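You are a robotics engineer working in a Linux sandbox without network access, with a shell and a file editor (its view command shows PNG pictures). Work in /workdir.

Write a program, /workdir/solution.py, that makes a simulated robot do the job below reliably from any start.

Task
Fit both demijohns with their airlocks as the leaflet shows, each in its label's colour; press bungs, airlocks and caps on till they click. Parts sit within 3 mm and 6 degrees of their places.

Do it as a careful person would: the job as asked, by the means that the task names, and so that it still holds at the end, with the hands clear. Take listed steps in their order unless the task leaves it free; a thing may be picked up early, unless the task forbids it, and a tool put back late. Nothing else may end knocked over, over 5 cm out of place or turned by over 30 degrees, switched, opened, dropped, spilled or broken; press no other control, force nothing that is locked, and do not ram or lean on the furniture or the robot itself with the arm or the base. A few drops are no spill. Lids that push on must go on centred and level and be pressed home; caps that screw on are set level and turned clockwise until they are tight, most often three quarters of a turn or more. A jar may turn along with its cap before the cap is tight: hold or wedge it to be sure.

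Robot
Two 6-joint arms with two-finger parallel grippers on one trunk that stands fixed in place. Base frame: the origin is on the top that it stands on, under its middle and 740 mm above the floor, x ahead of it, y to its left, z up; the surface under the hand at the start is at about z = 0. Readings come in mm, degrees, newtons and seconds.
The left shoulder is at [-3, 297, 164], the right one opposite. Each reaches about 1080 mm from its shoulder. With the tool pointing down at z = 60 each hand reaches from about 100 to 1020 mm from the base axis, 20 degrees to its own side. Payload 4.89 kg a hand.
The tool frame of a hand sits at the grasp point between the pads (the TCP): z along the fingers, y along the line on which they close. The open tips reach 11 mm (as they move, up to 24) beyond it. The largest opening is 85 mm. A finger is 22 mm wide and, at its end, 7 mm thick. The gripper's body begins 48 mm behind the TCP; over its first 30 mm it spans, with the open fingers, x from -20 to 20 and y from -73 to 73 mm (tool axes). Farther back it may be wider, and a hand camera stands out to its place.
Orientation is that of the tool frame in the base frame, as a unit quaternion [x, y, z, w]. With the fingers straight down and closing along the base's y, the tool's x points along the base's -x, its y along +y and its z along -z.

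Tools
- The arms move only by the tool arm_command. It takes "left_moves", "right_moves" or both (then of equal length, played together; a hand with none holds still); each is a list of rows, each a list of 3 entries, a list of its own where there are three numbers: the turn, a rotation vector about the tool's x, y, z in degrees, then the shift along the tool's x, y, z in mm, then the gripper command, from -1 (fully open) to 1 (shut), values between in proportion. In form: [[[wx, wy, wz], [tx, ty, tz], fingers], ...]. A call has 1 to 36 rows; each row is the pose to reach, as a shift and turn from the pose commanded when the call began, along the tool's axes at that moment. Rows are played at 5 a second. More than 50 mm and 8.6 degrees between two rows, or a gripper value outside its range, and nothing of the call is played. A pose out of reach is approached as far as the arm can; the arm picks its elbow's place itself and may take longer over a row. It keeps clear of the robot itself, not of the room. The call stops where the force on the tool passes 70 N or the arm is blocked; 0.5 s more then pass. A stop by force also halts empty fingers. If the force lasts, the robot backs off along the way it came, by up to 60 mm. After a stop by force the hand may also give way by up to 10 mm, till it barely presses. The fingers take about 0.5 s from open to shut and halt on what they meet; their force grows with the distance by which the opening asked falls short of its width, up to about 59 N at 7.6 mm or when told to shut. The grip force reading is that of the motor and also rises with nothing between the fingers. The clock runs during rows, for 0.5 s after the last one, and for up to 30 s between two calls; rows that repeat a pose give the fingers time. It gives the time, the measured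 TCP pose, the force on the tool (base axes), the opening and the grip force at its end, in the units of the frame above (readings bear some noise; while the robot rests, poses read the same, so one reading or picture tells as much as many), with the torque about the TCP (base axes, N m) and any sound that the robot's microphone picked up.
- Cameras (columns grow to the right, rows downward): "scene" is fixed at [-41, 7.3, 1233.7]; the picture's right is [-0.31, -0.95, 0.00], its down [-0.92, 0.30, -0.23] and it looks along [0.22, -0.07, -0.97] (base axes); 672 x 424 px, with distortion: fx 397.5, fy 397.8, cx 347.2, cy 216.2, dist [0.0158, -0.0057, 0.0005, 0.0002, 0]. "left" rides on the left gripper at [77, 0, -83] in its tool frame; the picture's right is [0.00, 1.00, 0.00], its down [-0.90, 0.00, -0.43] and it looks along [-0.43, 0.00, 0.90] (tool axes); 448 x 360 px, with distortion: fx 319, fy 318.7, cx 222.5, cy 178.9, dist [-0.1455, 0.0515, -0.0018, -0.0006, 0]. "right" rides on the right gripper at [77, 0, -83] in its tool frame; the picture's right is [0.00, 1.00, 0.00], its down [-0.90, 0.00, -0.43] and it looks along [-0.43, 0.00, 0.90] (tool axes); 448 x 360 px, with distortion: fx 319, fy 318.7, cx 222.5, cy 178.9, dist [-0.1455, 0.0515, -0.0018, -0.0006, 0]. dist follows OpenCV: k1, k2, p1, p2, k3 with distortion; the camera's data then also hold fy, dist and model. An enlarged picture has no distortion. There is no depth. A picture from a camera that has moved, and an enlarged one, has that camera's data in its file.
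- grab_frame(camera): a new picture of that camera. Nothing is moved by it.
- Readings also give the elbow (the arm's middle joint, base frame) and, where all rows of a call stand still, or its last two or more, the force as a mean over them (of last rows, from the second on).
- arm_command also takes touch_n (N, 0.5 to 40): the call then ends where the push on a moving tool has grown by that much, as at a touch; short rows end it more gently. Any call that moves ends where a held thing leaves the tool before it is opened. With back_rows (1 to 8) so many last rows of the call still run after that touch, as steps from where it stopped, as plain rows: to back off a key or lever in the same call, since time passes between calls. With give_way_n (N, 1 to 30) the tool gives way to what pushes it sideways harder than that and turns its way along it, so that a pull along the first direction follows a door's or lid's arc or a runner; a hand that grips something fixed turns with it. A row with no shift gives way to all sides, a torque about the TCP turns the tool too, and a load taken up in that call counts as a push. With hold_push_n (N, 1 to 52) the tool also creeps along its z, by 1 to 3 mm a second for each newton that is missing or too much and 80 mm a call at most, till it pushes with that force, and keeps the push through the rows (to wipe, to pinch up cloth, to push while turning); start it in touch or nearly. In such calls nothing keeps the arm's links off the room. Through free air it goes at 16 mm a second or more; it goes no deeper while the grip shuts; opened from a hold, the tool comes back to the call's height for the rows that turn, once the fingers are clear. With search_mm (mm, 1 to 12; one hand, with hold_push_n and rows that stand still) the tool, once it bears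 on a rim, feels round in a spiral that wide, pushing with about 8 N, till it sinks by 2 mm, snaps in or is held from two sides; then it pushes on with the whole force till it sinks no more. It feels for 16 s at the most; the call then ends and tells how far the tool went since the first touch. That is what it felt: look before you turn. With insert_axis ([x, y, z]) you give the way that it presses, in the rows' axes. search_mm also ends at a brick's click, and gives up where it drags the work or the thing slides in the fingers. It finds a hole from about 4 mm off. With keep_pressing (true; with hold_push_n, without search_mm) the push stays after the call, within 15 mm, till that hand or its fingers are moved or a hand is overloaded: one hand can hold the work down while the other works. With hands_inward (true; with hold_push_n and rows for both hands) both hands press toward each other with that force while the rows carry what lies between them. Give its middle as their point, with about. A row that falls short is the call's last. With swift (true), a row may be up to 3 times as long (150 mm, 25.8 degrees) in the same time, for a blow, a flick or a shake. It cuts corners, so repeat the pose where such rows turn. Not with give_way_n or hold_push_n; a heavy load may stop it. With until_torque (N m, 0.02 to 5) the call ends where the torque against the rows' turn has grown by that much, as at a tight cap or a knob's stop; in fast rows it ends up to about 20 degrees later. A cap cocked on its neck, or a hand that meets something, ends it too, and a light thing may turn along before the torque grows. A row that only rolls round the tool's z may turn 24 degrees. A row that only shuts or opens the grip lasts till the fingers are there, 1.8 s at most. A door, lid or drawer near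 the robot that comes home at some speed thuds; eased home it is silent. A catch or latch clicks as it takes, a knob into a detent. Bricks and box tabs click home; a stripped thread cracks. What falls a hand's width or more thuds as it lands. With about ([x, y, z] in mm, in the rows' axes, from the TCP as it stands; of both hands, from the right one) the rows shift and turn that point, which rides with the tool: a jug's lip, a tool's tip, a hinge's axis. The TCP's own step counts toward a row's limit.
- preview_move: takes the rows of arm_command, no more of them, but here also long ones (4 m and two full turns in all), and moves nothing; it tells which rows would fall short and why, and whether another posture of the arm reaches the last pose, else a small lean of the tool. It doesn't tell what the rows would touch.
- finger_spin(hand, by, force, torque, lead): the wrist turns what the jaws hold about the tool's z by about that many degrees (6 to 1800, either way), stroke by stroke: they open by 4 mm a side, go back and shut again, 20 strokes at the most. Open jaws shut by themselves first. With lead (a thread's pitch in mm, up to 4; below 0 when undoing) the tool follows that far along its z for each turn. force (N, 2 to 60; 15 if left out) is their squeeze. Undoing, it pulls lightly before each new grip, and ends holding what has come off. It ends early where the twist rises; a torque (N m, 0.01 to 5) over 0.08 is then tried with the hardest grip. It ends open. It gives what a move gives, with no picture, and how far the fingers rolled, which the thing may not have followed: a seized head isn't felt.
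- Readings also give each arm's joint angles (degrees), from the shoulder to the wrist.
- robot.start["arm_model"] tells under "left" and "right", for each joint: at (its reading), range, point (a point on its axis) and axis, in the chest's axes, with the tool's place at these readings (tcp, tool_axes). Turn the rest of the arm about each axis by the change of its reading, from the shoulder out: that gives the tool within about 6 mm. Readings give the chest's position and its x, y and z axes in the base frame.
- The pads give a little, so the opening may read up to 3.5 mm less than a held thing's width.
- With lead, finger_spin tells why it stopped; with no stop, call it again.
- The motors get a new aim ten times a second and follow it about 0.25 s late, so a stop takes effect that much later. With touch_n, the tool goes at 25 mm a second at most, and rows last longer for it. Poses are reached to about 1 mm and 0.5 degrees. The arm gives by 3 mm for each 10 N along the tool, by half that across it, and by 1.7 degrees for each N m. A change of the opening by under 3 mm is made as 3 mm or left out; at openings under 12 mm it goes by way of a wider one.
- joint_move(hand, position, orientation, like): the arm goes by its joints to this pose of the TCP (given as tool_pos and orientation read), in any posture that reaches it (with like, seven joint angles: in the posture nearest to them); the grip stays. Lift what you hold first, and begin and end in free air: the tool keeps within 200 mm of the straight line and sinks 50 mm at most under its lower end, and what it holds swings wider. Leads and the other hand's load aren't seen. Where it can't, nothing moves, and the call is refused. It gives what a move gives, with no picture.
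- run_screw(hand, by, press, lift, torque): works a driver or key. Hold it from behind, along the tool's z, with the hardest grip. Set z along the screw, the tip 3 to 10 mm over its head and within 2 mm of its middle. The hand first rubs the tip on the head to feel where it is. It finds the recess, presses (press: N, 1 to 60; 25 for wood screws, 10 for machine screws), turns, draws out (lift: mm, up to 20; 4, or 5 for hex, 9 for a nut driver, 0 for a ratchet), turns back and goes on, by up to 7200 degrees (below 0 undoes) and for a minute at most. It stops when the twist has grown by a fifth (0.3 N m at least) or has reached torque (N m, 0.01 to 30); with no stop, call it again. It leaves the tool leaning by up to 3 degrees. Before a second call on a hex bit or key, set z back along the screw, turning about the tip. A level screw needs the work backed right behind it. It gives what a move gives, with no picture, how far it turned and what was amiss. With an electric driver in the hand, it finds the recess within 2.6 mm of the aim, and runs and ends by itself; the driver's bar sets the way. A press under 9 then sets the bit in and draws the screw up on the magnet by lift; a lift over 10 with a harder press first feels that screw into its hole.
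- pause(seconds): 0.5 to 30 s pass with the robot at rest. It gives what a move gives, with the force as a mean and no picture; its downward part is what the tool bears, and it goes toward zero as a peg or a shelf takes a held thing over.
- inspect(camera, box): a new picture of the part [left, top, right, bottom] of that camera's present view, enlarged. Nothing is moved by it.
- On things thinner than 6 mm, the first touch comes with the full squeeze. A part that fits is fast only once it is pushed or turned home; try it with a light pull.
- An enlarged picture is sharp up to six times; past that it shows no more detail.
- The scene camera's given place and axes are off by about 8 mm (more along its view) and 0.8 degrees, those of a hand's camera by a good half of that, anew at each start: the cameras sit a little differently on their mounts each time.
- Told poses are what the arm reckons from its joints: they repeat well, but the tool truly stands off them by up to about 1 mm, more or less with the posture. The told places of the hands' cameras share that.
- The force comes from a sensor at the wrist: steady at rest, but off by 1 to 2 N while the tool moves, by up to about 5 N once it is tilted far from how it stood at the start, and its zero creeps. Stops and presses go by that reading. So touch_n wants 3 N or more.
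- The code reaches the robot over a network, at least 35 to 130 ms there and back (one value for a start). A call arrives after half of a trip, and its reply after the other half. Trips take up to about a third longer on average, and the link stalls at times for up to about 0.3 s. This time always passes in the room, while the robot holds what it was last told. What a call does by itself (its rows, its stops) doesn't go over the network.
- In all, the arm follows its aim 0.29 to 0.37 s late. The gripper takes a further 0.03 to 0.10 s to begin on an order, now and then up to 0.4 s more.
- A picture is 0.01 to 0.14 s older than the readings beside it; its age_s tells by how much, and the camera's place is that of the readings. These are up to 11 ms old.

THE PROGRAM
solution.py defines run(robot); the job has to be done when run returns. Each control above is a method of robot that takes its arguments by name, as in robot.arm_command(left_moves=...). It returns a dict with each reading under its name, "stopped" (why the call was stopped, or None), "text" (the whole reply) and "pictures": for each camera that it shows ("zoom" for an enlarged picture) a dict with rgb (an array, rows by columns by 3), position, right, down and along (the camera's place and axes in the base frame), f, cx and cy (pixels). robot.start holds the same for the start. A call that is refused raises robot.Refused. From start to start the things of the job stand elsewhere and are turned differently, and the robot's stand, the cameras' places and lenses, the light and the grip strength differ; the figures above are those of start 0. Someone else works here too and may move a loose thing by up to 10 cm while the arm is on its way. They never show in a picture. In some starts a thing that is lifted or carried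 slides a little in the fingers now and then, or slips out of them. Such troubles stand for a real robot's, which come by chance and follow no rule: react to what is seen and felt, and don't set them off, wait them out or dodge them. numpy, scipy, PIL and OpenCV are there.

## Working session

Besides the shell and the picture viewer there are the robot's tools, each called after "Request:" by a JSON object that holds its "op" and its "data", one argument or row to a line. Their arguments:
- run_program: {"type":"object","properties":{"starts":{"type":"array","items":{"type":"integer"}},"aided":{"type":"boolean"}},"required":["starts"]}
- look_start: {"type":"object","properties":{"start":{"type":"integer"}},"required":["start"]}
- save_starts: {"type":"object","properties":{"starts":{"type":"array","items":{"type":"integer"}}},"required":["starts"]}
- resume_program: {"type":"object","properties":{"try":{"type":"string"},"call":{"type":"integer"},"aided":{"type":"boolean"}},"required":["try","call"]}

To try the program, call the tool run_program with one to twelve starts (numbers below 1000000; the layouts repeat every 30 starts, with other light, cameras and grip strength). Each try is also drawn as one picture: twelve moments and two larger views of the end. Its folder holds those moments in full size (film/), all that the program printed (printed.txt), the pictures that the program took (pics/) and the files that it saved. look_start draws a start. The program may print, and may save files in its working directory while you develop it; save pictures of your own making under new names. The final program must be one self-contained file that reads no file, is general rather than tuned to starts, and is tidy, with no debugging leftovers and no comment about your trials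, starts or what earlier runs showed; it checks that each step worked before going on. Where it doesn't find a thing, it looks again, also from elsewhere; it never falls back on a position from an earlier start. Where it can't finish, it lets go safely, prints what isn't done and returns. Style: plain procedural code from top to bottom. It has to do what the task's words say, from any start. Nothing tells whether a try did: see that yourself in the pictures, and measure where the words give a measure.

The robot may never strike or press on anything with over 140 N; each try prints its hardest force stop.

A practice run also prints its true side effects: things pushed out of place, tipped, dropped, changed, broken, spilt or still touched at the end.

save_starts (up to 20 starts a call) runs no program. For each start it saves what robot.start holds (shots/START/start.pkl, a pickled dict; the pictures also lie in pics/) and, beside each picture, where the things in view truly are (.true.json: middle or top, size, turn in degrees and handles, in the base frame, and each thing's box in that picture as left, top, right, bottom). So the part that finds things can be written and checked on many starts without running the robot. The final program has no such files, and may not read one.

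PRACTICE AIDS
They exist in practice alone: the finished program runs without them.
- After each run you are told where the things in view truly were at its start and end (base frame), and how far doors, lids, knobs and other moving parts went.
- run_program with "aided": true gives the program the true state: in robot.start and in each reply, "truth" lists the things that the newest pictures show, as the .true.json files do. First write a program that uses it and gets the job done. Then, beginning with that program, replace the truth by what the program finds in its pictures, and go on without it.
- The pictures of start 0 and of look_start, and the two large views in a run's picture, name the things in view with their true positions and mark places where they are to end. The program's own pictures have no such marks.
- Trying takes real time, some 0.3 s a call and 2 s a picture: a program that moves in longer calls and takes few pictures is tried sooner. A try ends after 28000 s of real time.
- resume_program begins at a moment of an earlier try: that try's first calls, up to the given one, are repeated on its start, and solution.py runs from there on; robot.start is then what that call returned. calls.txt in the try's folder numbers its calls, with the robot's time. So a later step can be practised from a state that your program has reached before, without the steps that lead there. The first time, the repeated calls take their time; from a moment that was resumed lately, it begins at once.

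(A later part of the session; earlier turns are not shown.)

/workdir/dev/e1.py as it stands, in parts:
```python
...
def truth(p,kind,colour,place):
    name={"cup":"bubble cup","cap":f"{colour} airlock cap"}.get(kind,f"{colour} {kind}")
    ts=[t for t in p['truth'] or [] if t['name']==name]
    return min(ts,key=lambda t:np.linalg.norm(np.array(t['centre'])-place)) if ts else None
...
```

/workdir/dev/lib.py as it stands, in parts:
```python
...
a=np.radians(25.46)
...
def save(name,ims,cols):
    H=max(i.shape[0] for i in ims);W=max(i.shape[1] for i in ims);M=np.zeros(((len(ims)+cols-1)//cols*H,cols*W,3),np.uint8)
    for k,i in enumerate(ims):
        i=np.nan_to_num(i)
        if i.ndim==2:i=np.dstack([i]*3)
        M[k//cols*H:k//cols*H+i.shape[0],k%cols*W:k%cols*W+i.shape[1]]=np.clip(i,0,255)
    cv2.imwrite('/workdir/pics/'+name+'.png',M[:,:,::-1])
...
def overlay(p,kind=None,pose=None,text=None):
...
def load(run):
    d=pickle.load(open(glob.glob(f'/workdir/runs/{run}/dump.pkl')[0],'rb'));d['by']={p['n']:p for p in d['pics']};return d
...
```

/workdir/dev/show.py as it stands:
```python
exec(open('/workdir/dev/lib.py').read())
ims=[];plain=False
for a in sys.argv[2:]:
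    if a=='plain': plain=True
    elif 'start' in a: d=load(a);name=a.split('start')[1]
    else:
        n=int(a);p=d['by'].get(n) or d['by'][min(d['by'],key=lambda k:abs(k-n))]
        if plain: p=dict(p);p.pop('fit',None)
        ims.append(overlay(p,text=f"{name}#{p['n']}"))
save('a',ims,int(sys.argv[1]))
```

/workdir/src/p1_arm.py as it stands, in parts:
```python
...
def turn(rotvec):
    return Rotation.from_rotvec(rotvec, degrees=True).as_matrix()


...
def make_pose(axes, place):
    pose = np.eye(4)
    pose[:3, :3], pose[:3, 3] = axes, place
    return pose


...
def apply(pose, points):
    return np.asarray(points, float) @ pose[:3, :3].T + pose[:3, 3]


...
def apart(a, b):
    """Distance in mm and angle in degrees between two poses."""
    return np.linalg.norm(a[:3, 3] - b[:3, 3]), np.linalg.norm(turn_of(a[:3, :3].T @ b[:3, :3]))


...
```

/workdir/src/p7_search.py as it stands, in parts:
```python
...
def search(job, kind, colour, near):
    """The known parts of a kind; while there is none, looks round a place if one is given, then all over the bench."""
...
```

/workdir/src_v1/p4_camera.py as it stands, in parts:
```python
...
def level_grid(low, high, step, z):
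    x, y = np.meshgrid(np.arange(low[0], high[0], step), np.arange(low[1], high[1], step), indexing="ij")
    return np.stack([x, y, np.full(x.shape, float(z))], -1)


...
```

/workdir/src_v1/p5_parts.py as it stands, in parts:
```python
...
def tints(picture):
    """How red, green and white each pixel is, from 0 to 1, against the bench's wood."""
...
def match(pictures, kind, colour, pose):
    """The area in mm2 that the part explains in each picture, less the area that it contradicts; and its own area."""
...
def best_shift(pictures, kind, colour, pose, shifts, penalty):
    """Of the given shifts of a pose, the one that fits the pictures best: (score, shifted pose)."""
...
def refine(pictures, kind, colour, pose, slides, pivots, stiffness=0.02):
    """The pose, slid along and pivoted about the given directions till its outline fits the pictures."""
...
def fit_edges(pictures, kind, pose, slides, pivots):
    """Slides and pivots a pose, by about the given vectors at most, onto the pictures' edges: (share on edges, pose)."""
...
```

```bash
cd /workdir; grep -B2 -A2 -h "drag_out True" runs/025_start4/log.txt runs/025_start8/log.txt | cut -c1-170; sed -n '/fit > red airlock/,/press_home None/p' runs/025_start8/log.txt | cut -c1-210; sed -n '/fit > green cap/,$p' runs/025_start4/log.txt | cut -c1-210 | head -20; sed -n '/fit > red cap/,/=== red cap/p' runs/025_start4/log.txt | cut -c1-210 | head -12
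```

```text
[ 317.2]    lower above -1.9 w 0.0 F [1.0, -1.0, 1.9] #136 cpu 0.0
[ 324.9]    wipe [90.  -0.6  0. ] z 58.8 tool z [-0.2  0.2 -1. ] #137 cpu 0.0
[ 326.9]   drag_out True #138 cpu 0.6
[ 338.9]    recognise green airlock [ 421.9 -161.9   18.2] tilt 90 hd 3 m [81. 82.] err [-1.1 -0.9  0.2] Ttilt 90 #146 cpu 0.8
[ 338.9]   choose_plan right cost 4.7 direct True grip [18.   0.  33.5] pitch -45.0 open 56 lean 45 park -35.0 #146 cpu 0.4
--
[ 755.9]    lower above -1.2 w 0.0 F [-1.0, -0.5, 1.4] #302 cpu 0.0
[ 763.6]    wipe [-89.6  -8.7   0. ] z 45.1 tool z [-0.3  0.  -1. ] #303 cpu 0.0
[ 765.3]   drag_out True #304 cpu 1.1
[ 778.8]    recognise green airlock [ 253.7 -261.8   18.2] tilt 90 hd 179 m [76. 89.] err [-1.3  1.2  0.2] Ttilt 90 #312 cpu 0.9
[ 778.8]   choose_plan left cost 25.5 direct True grip [31.5  0.  35. ] pitch -60.0 open 56 lean 30 park 60.0 #312 cpu 1.1
[ 246.0]  fit > red airlock
[ 246.0]   choose_plan right cost 18.9 direct True grip [27.  0.  8.] pitch -105.0 open 56 lean 21 park -35.0 #109 cpu 0.5
[ 255.5]   circles_centre [321.   15.3 212. ] d [ 1.2 -0.8  0. ] plain 0.57 r19 #112 cpu 0.0
[ 259.5]    still_there True [ 156.4 -236.9   18.2] tilt 90 hd -84 m 0.92/1428 err [0.4 0.1 0.2] Ttilt 90 #114 cpu 0.0
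[ 265.2]    still_there True [ 156.5 -236.8   18.2] tilt 90 hd -84 m 0.87/1236 err [0.5 0.2 0.2] Ttilt 90 #116 cpu 0.0
[ 269.5]    grip_seen [27.6  0.   7.7] pitch -105.2 -> [27.6  0.   7.7] pitch -105.2 w (35.7, 27.3) m 0.79/1178 tilt 90 err [-0.2  0.1  0.4] Ttilt 90 #119 cpu 0.0
[ 274.7]    grip_seen [27.6  0.   7.7] pitch -105.2 -> [28.5 -0.   8.2] pitch -109.1 w (36.0, 26.1) m 0.32/973 tilt 4 err [11.  -6.6 -1.6] Ttilt 20 #121 cpu 0.0
[ 281.5]    lower above 8.0 w 36.0 F [-3.2, -1.2, -2.8] #124 cpu 0.0
[ 285.3]    SEARCH [-0.5  1.2 -9.7]  it sank and bears again, or is held fro
[ 299.6]    lower above -3.2 w 27.6 F [-0.3, -0.3, 0.2] #130 cpu 0.0
[ 301.2]   press_home None #131 cpu 0.1
[ 695.1]  fit > green cap
[ 695.1]   choose_plan right cost 5.5 direct True grip [-4.5  0.  18.5] pitch 0.0 open 62 lean 0 park -35.0 #305 cpu 1.1
[ 700.0]    still_there True [195.3 -76.    6. ] tilt 0 hd 0 m 0.88/1494 err [-0.7  1.   0. ] Ttilt 0 #307 cpu 0.0
[ 705.7]    still_there True [195.1 -76.2   6. ] tilt 0 hd 0 m 0.88/1490 err [-0.9  0.8  0. ] Ttilt 0 #309 cpu 0.0
[ 710.5]     !! call 311 stopped in row 10 (right hand): the held thing left the tool; the commanded pose is now the measured one []
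[ 710.5]    follow SHORT [ 0.  -0.9  0.3] [0.4, 0.2, -0.4] #311 cpu 0.0
[ 711.6]    grip_seen LOST (34.4, 0.1) #312 cpu 0.0
[ 711.6]   pick_up None #312 cpu 0.1
[ 730.1]    recognise green cap [ 176.9 -108.5    6. ] tilt 0 hd 0 m [85. 82.] err [-1.1 -0.5  0. ] Ttilt 0 #320 cpu 0.5
[ 730.1]   choose_plan right cost 1.2 direct True grip [ 0.   0.  18.5] pitch 0.0 open 62 lean 0 park -35.0 #320 cpu 0.7
[ 734.0]    still_there True [ 176.8 -107.6    6. ] tilt 0 hd 0 m 0.89/1502 err [-1.2  0.4  0. ] Ttilt 0 #322 cpu 0.0
[ 739.7]    still_there True [ 176.8 -107.6    6. ] tilt 0 hd 0 m 0.86/1478 err [-1.2  0.4  0. ] Ttilt 0 #324 cpu 0.0
[ 744.3]    grip_seen [-0.3 -0.  18.9] pitch 0.1 -> [ 0.9 -0.  21.1] pitch -3.8 w (40.9, 27.0) m 0.87/1357 tilt 4 err [-0.2 -0.6  2.1] Ttilt 0 #327 cpu 0.0
[ 748.5]    grip_seen [ 0.9 -0.  21.1] pitch -3.8 -> [ 0.9 -0.  21.1] pitch -3.8 w (40.9, 26.8) m 0.90/1357 tilt 0 err [ 0.  -1.2  2. ] Ttilt 4 #329 cpu 0.0
[ 755.1]    lower above 10.4 w 40.9 F [-0.2, 0.3, 0.3] #332 cpu 0.0
[ 762.1]    SEARCH [-2.2 -0.4 -5.8]  it sank and bears again, or is held fro
[ 771.9]    lower above 0.7 w 19.5 F [0.4, 0.6, 2.1] #338 cpu 0.0
[ 777.8]    !! call 341  ['heard: snap']
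[ 779.5]   press_home -0.6236425918660871 #342 cpu 0.0
[ 779.5]  fit === green cap True #342 cpu 4.8
[ 646.7]  fit > red cap
[ 646.7]   choose_plan right cost 3.8 direct True grip [ 0.   0.  18.5] pitch 0.0 open 62 lean 0 park -35.0 #284 cpu 0.7
[ 657.4]    still_there True [ 319.5 -323.6    6. ] tilt 0 hd 0 m 0.88/1503 err [ 1.5 -0.6  0. ] Ttilt 0 #287 cpu 0.0
[ 663.0]    still_there True [ 319.3 -323.8    6. ] tilt 0 hd 0 m 0.89/1478 err [ 1.3 -0.8  0. ] Ttilt 0 #289 cpu 0.0
[ 668.0]    grip_seen [-0.   0.  19.1] pitch 0.1 -> [-0.   0.  19.1] pitch 0.1 w (41.5, 29.3) m 0.93/1388 tilt 0 err [ 0.5 -1.3 -0.2] Ttilt 0 #292 cpu 0.0
[ 672.1]    grip_seen [-0.   0.  19.1] pitch 0.1 -> [-0.   0.  19.1] pitch 0.1 w (41.5, 29.0) m 0.91/1390 tilt 0 err [ 0.9  0.5 -0.1] Ttilt 0 #294 cpu 0.0
[ 679.5]    lower above 1.2 w 41.5 F [0.7, 0.8, 1.6] #297 cpu 0.0
[ 689.5]    lower above 0.9 w 20.5 F [0.3, 1.0, 1.9] #302 cpu 0.0
[ 693.3]    !! call 304  ['heard: snap']
[ 695.1]   press_home -0.5236425918660643 #305 cpu 0.0
[ 695.1]  fit === red cap True #305 cpu 0.9
```

```bash
cd /workdir; python - <<'E'
import glob,re,numpy as np
n=0
for f in sorted(glob.glob('runs/02[25]_start*')):
    t=open(f+('/log.txt' if '025' in f else '/printed.txt')).read()
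    kind=''
    for l in t.splitlines():
        m=re.search(r'fit > (.*)',l)
        if m: kind=m.group(1)
        m=re.search(r'grip_seen (\[.*?\]) pitch (\S+) -> (\[.*?\]) pitch (\S+) w (\(.*?\)) m (\S+) tilt (\d+) err (\[.*?\]) Ttilt (\d+) #(\d+)',l)
        if not m: continue
        n+=1;e=np.array(m.group(8)[1:-1].split(),float);tl=int(m.group(7));tl=min(tl,180-tl);T=int(m.group(9));T=min(T,180-T)
        if np.linalg.norm(e)>2.3 or abs(tl-T)>3 or m.group(2)!=m.group(4): print(f[5:],kind,'#'+m.group(10),m.group(1),m.group(2),'->',m.group(3),m.group(4),m.group(5),m.group(6),'tilt',tl,T,e)
print(n)
E
```

```text
022_start0 green cap #241 [ 0.1  0.  18.2] 0.0 -> [ 0.1  0.  18.2] 0.0 (40.9, 35.0) 0.85/1374 tilt 0 0 [-0.3 -1.   2.8]
022_start0 green cap #247 [ 0.1  0.  18.2] 0.0 -> [ 0.1  0.  18.2] 0.0 (40.9, 34.8) 0.86/1375 tilt 0 0 [-0.6 -0.5  2.6]
022_start2 green bung #94 [ 2.2  0.  27.3] -14.6 -> [ 2.2  0.  27.3] -14.6 (39.3, 12.7) 0.95/1324 tilt 0 5 [-0.4 -1.7 -1.2]
022_start2 green bung #96 [ 2.2  0.  27.3] -14.6 -> [ 2.2  0.  27.3] -14.6 (39.3, 11.9) 0.92/1324 tilt 1 5 [-0.4 -1.6 -0.2]
022_start3 green cap #234 [ 6.1  0.  20.6] -29.8 -> [ 6.1  0.  20.6] -29.8 (41.6, 26.9) 0.99/1066 tilt 1 1 [-2.5 -0.3  0.2]
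022_start3 green cap #236 [ 6.1  0.  20.6] -29.8 -> [ 6.1  0.  20.6] -29.8 (41.6, 26.8) 0.94/1069 tilt 0 0 [ 2.1  1.  -0.3]
022_start4 green bung #96 [-6.4 -0.  26.2] 15.1 -> [-7.3  0.  28.9] 13.8 (38.8, 6.8) 0.92/1603 tilt 1 0 [-1.3 -1.  -0.9]
022_start5 green cap #294 [ 1.3 -0.  18.7] -0.1 -> [ 1.8  0.  20.2] -4.4 (40.8, 34.6) 0.91/1360 tilt 4 0 [-0.6  0.2  1.3]
022_start5 green cap #296 [ 1.8  0.  20.2] -4.4 -> [ 1.8  0.  20.2] -4.4 (40.8, 35.3) 0.90/1362 tilt 0 4 [-0.4  0.7  1.1]
025_start4 green cap #327 [-0.3 -0.  18.9] 0.1 -> [ 0.9 -0.  21.1] -3.8 (40.9, 27.0) 0.87/1357 tilt 4 0 [-0.2 -0.6  2.1]
025_start4 green cap #329 [ 0.9 -0.  21.1] -3.8 -> [ 0.9 -0.  21.1] -3.8 (40.9, 26.8) 0.90/1357 tilt 0 4 [ 0.  -1.2  2. ]
025_start8 red airlock #121 [27.6  0.   7.7] -105.2 -> [28.5 -0.   8.2] -109.1 (36.0, 26.1) 0.32/973 tilt 4 20 [11.  -6.6 -1.6]
025_start8 green airlock #321 [32.  -0.  35.3] -60.2 -> [34.1 -0.  36.6] -58.7 (35.1, 26.5) 0.95/1134 tilt 89 90 [-2.  -0.1  0. ]
025_start8 green airlock #323 [34.1 -0.  36.6] -58.7 -> [34.1 -0.  36.6] -58.7 (35.1, 26.2) 0.96/800 tilt 0 2 [-2.2  1.6  2.1]
241
```

```bash
cd /workdir; python dev/show.py 3 025_start8 119 121 323 025_start4 327 022_start0 241 022_start2 94
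```

```text
(no output)
```

View /workdir/pics/a.png

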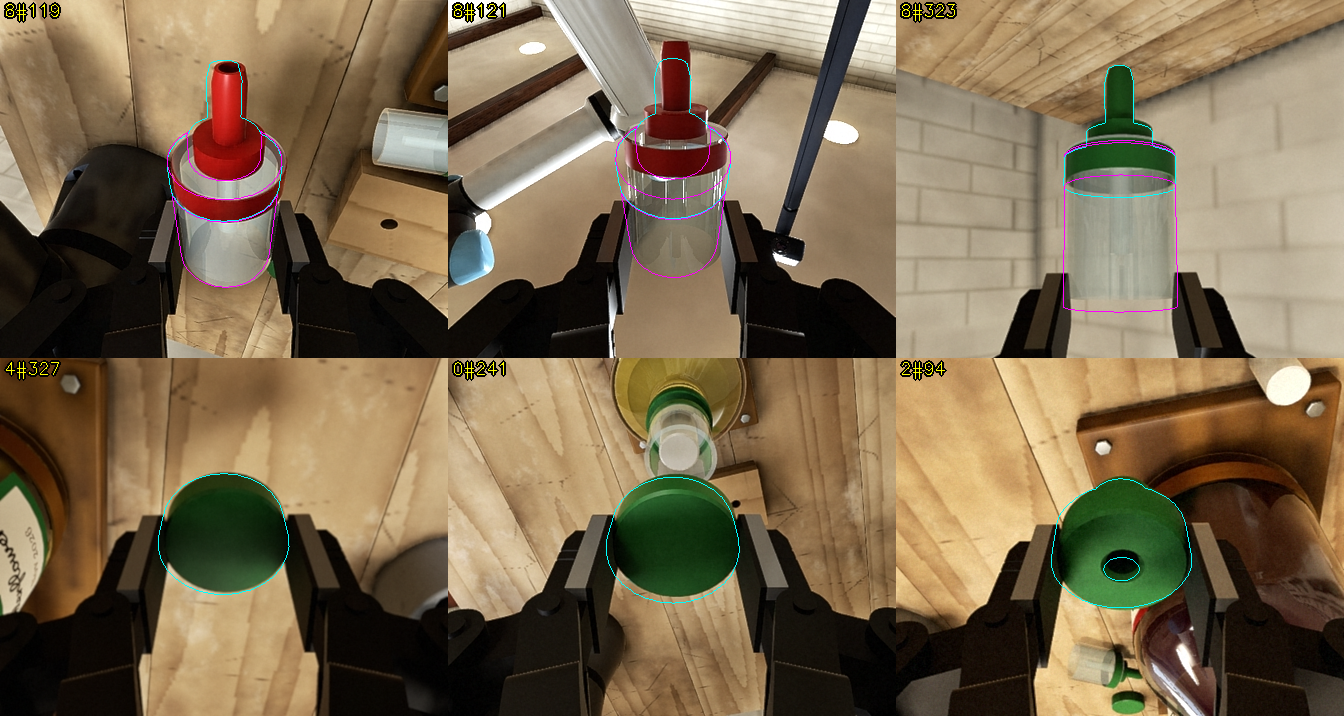

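```bash
cd /workdir; cat > dev/e2.py <<'E'
exec(open('/workdir/dev/e1.py').read().split("if __name__")[0])
def by_tint(p,kind,colour,pose):
    tool=p['tool'];slides,pivot=tool[:3,[0,2]].T,tool[:3,1]
    grid=level_grid([-15,-15],[15.1,15.1],1.5,0).reshape(-1,3)[:,:2]
    g=[best_shift([p],kind,colour,make_pose(turn(a*pivot)@pose[:3,:3],pose[:3,3]),grid@slides,4*np.linalg.norm(grid,axis=1)+1.5*abs(a)) for a in range(-40,41,8)]
    q=refine([p],kind,colour,max(g,key=lambda g:g[0])[1],slides,pivot,0.3)
    (a,A),(b,_)=match([p],kind,colour,pose),match([p],kind,colour,q)
    return (b[0]-a[0])/A[0],q
def by_edge(p,kind,colour,pose):
    tool=p['tool'];slides,pivot=tool[:3,[0,2]].T,tool[:3,1]
    s0,q0=fit_edges([p],kind,pose,1.2*slides,2*pivot)
    s,q=max((fit_edges([p],kind,make_pose(turn(a*pivot)@pose[:3,:3],pose[:3,3]),8*slides,8*pivot) for a in(-24,-12,0,12,24)),key=lambda o:o[0])
    return s-s0,q
rng=np.random.default_rng(0);R={};ims=[]
for f in sorted(glob.glob('/workdir/runs/022_start*'))[:12]:
    d=load(f.split('/')[-1])
    for p in d['pics'][:110]:
        if 'fit' not in p or p['ctx'][-1]!='grip_seen': continue
        kind,colour,pose=p['fit'];t=truth(p,kind,colour,pose[:3,3])
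        if t is None or (kind!='cup' and rng.random()<0.5): continue
        tints(p);tool=p['tool'];c=np.array(t['centre'])
        for slid in (0,1):
            pr=pose
            if slid:
                piv=apply(tool,[0,0,12]);Rr=turn(rng.choice([-1,1])*rng.uniform(8,25)*tool[:3,1]);pr=make_pose(Rr@pose[:3,:3],piv+Rr@(pose[:3,3]-piv)+tool[:3,[0,2]]@rng.normal(0,3,2))
            for nm,fn in(('tint',by_tint),('edge',by_edge)):
                t0=time.time();s,q=fn(p,kind,colour,pr);R.setdefault((kind,nm,slid),[]).append([s,np.linalg.norm(q[:3,3]-c),apart(q,pose)[1],time.time()-t0])
                if kind=='cup' and nm=='edge' and slid: ims.append(overlay(p,kind,q,f"{s:.2f}")[60:300,100:350])
for k in sorted(R):
    v=np.array(R[k]);print(k,len(v),'gain',np.percentile(v[:,0],[0,10,50,90,100]),'mm',np.percentile(v[:,1],[50,90,100]).round(1),'deg',np.percentile(v[:,2],[50,90,100]).round(),v[:,3].mean().round(1))
save('a',ims[::2][:15],5)
E
python dev/e2.py
```

```text
('airlock', 'edge', 0) 19 gain [-0.01 -0.    0.01  0.03  0.04] mm [1.1 1.7 2.6] deg [0. 1. 2.] 0.2
('airlock', 'edge', 1) 19 gain [0.1  0.14 0.4  0.48 0.51] mm [ 1.2  7.8 10.8] deg [0. 2. 3.] 0.2
('airlock', 'tint', 0) 19 gain [-0.04 -0.03  0.01  0.05  0.09] mm [1.3 5.2 7.9] deg [ 1.  6. 16.] 0.0
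('airlock', 'tint', 1) 19 gain [0.14 0.25 0.42 0.64 0.74] mm [2.5 7.  9.1] deg [ 1.  5. 22.] 0.1
('bung', 'edge', 0) 28 gain [0.01 0.05 0.1  0.26 0.4 ] mm [ 6.8  8.1 13.9] deg [ 8.  9. 23.] 0.1
('bung', 'edge', 1) 28 gain [0.07 0.15 0.33 0.51 0.65] mm [6.7 8.1 9.4] deg [ 8. 10. 13.] 0.1
('bung', 'tint', 0) 28 gain [-0.01  0.03  0.08  0.13  0.17] mm [3.8 5.  6.6] deg [2. 5. 7.] 0.0
('bung', 'tint', 1) 28 gain [0.   0.05 0.23 0.41 0.55] mm [4.1 7.2 7.6] deg [ 4. 14. 22.] 0.0
('cap', 'edge', 0) 21 gain [0.   0.01 0.07 0.13 0.16] mm [4.1 6.6 8.4] deg [ 3. 18. 19.] 0.1
('cap', 'edge', 1) 21 gain [0.06 0.22 0.35 0.52 0.8 ] mm [4.4 7.2 9.8] deg [ 3. 11. 17.] 0.1
('cap', 'tint', 0) 21 gain [0.01 0.02 0.04 0.06 0.1 ] mm [1.8 2.3 2.5] deg [1. 5. 8.] 0.0
('cap', 'tint', 1) 21 gain [0.07 0.08 0.18 0.4  0.43] mm [2.6 6.  7.4] deg [ 3.  9. 14.] 0.0
('cup', 'edge', 0) 38 gain [-0.01  0.    0.02  0.1   0.15] mm [1.9 5.9 8. ] deg [ 3.  4. 25.] 0.1
('cup', 'edge', 1) 38 gain [0.14 0.17 0.27 0.5  0.58] mm [ 2.5  9.1 13.3] deg [ 3.  8. 28.] 0.1
('cup', 'tint', 0) 38 gain [-0.02 -0.01  0.02  0.27  0.58] mm [ 2.1  9.7 18.7] deg [ 3. 35. 49.] 0.0
('cup', 'tint', 1) 38 gain [-0.01  0.06  0.26  0.68  0.87] mm [ 5.  11.5 18. ] deg [20. 64. 68.] 0.0
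```

View /workdir/pics/a.png

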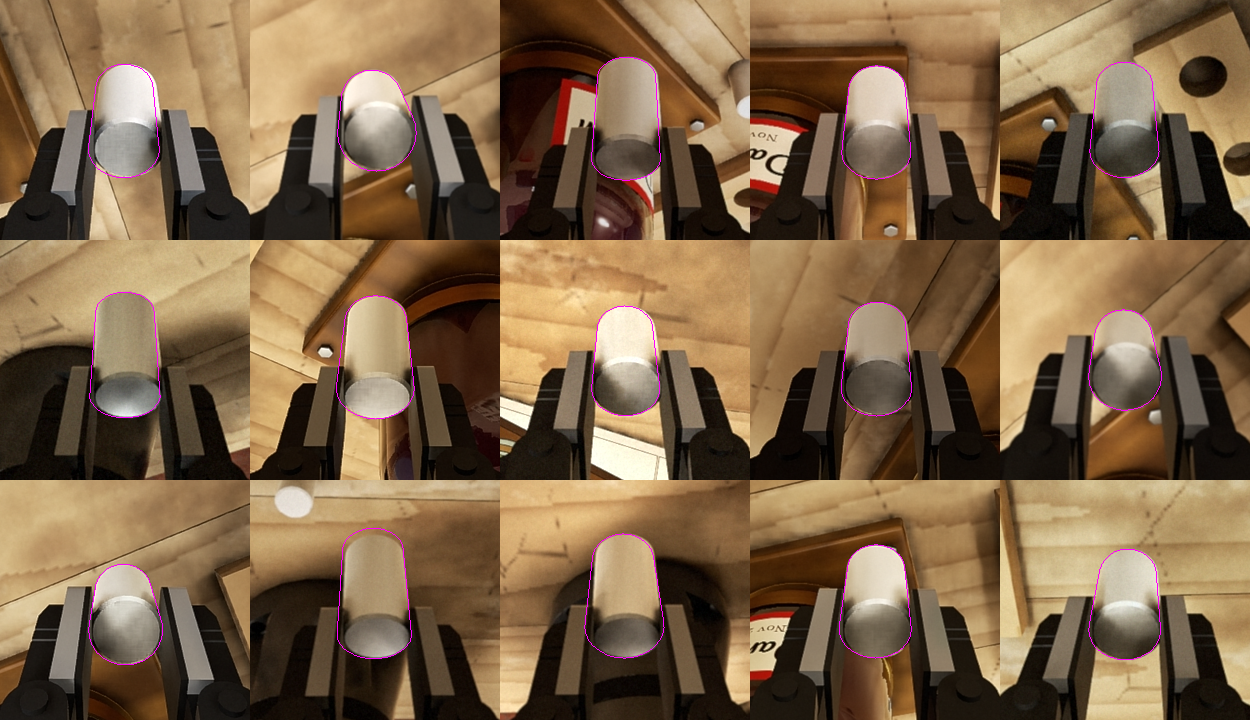

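```bash
cd /workdir; python - <<'E'
import glob,json,collections
c=collections.Counter()
for f in sorted(glob.glob('shots/*/**/*scene*.true.json',recursive=True)):
    d=json.load(open(f));d=d if isinstance(d,list) else list(d.values())[0]
    for t in d:
        if 'tilt' in t: c[t['name'].replace('red ','').replace('green ',''),t['tilt'],t['centre'][2]]+=1
print(sorted(c.items()))
E
```

```text
Traceback (most recent call last):
  File "<stdin>", line 5, in <module>
TypeError: 'float' object is not iterable
```

```bash
cd /workdir; f=$(ls shots/0/pics/*true.json | head -1); head -c 500 $f; python - <<'E'
import glob,json,collections
c=collections.Counter()
for f in sorted(glob.glob('shots/*/**/*scene*.true.json',recursive=True)):
    d=json.load(open(f));d=d if isinstance(d,list) else [v for v in d.values() if isinstance(v,list) and v and isinstance(v[0],dict)][0]
    for t in d:
        if 'tilt' in t: c[t['name'].replace('red ','').replace('green ',''),t['tilt'],t['centre'][2]]+=1
print(sorted(c.items()))
E
```

```text
{"time_s": 0.0, "things": [{"name": "bubble cup", "centre": [166.0, 84.0, 18.0], "size": [21.0, 21.0, 36.0], "yaw": 65.0, "tilt": 0, "foot_top_z": [0.0, 36.0]}, {"name": "bubble cup", "centre": [158.0, 203.0, 18.0], "size": [21.0, 21.0, 36.0], "yaw": -47.0, "tilt": 0, "foot_top_z": [0.0, 36.0]}, {"name": "red bung", "centre": [100.0, 147.0, 15.0], "size": [42.0, 42.0, 30.0], "yaw": -97.0, "tilt": 0, "foot_top_z": [0.0, 30.0]}, {"name": "red airlock", "centre": [294.0, -396.0, 18.0], "size": [36.[(('airlock', 0, 39.0), 2), (('airlock', 59, 23.0), 1), (('airlock', 90, 18.0), 48), (('airlock', 95, 21.0), 3), (('airlock block', 0, 14.0), 21), (('airlock cap', 0, 6.0), 54), (('airlock leaflet', 0, 133.0), 28), (('bubble cup', 0, 18.0), 58), (('bung', 0,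 15.0), 54), (('bung', 4, 16.0), 1), (('bung', 5, 16.0), 1), (('bung block', 0, 10.0), 17)]
```

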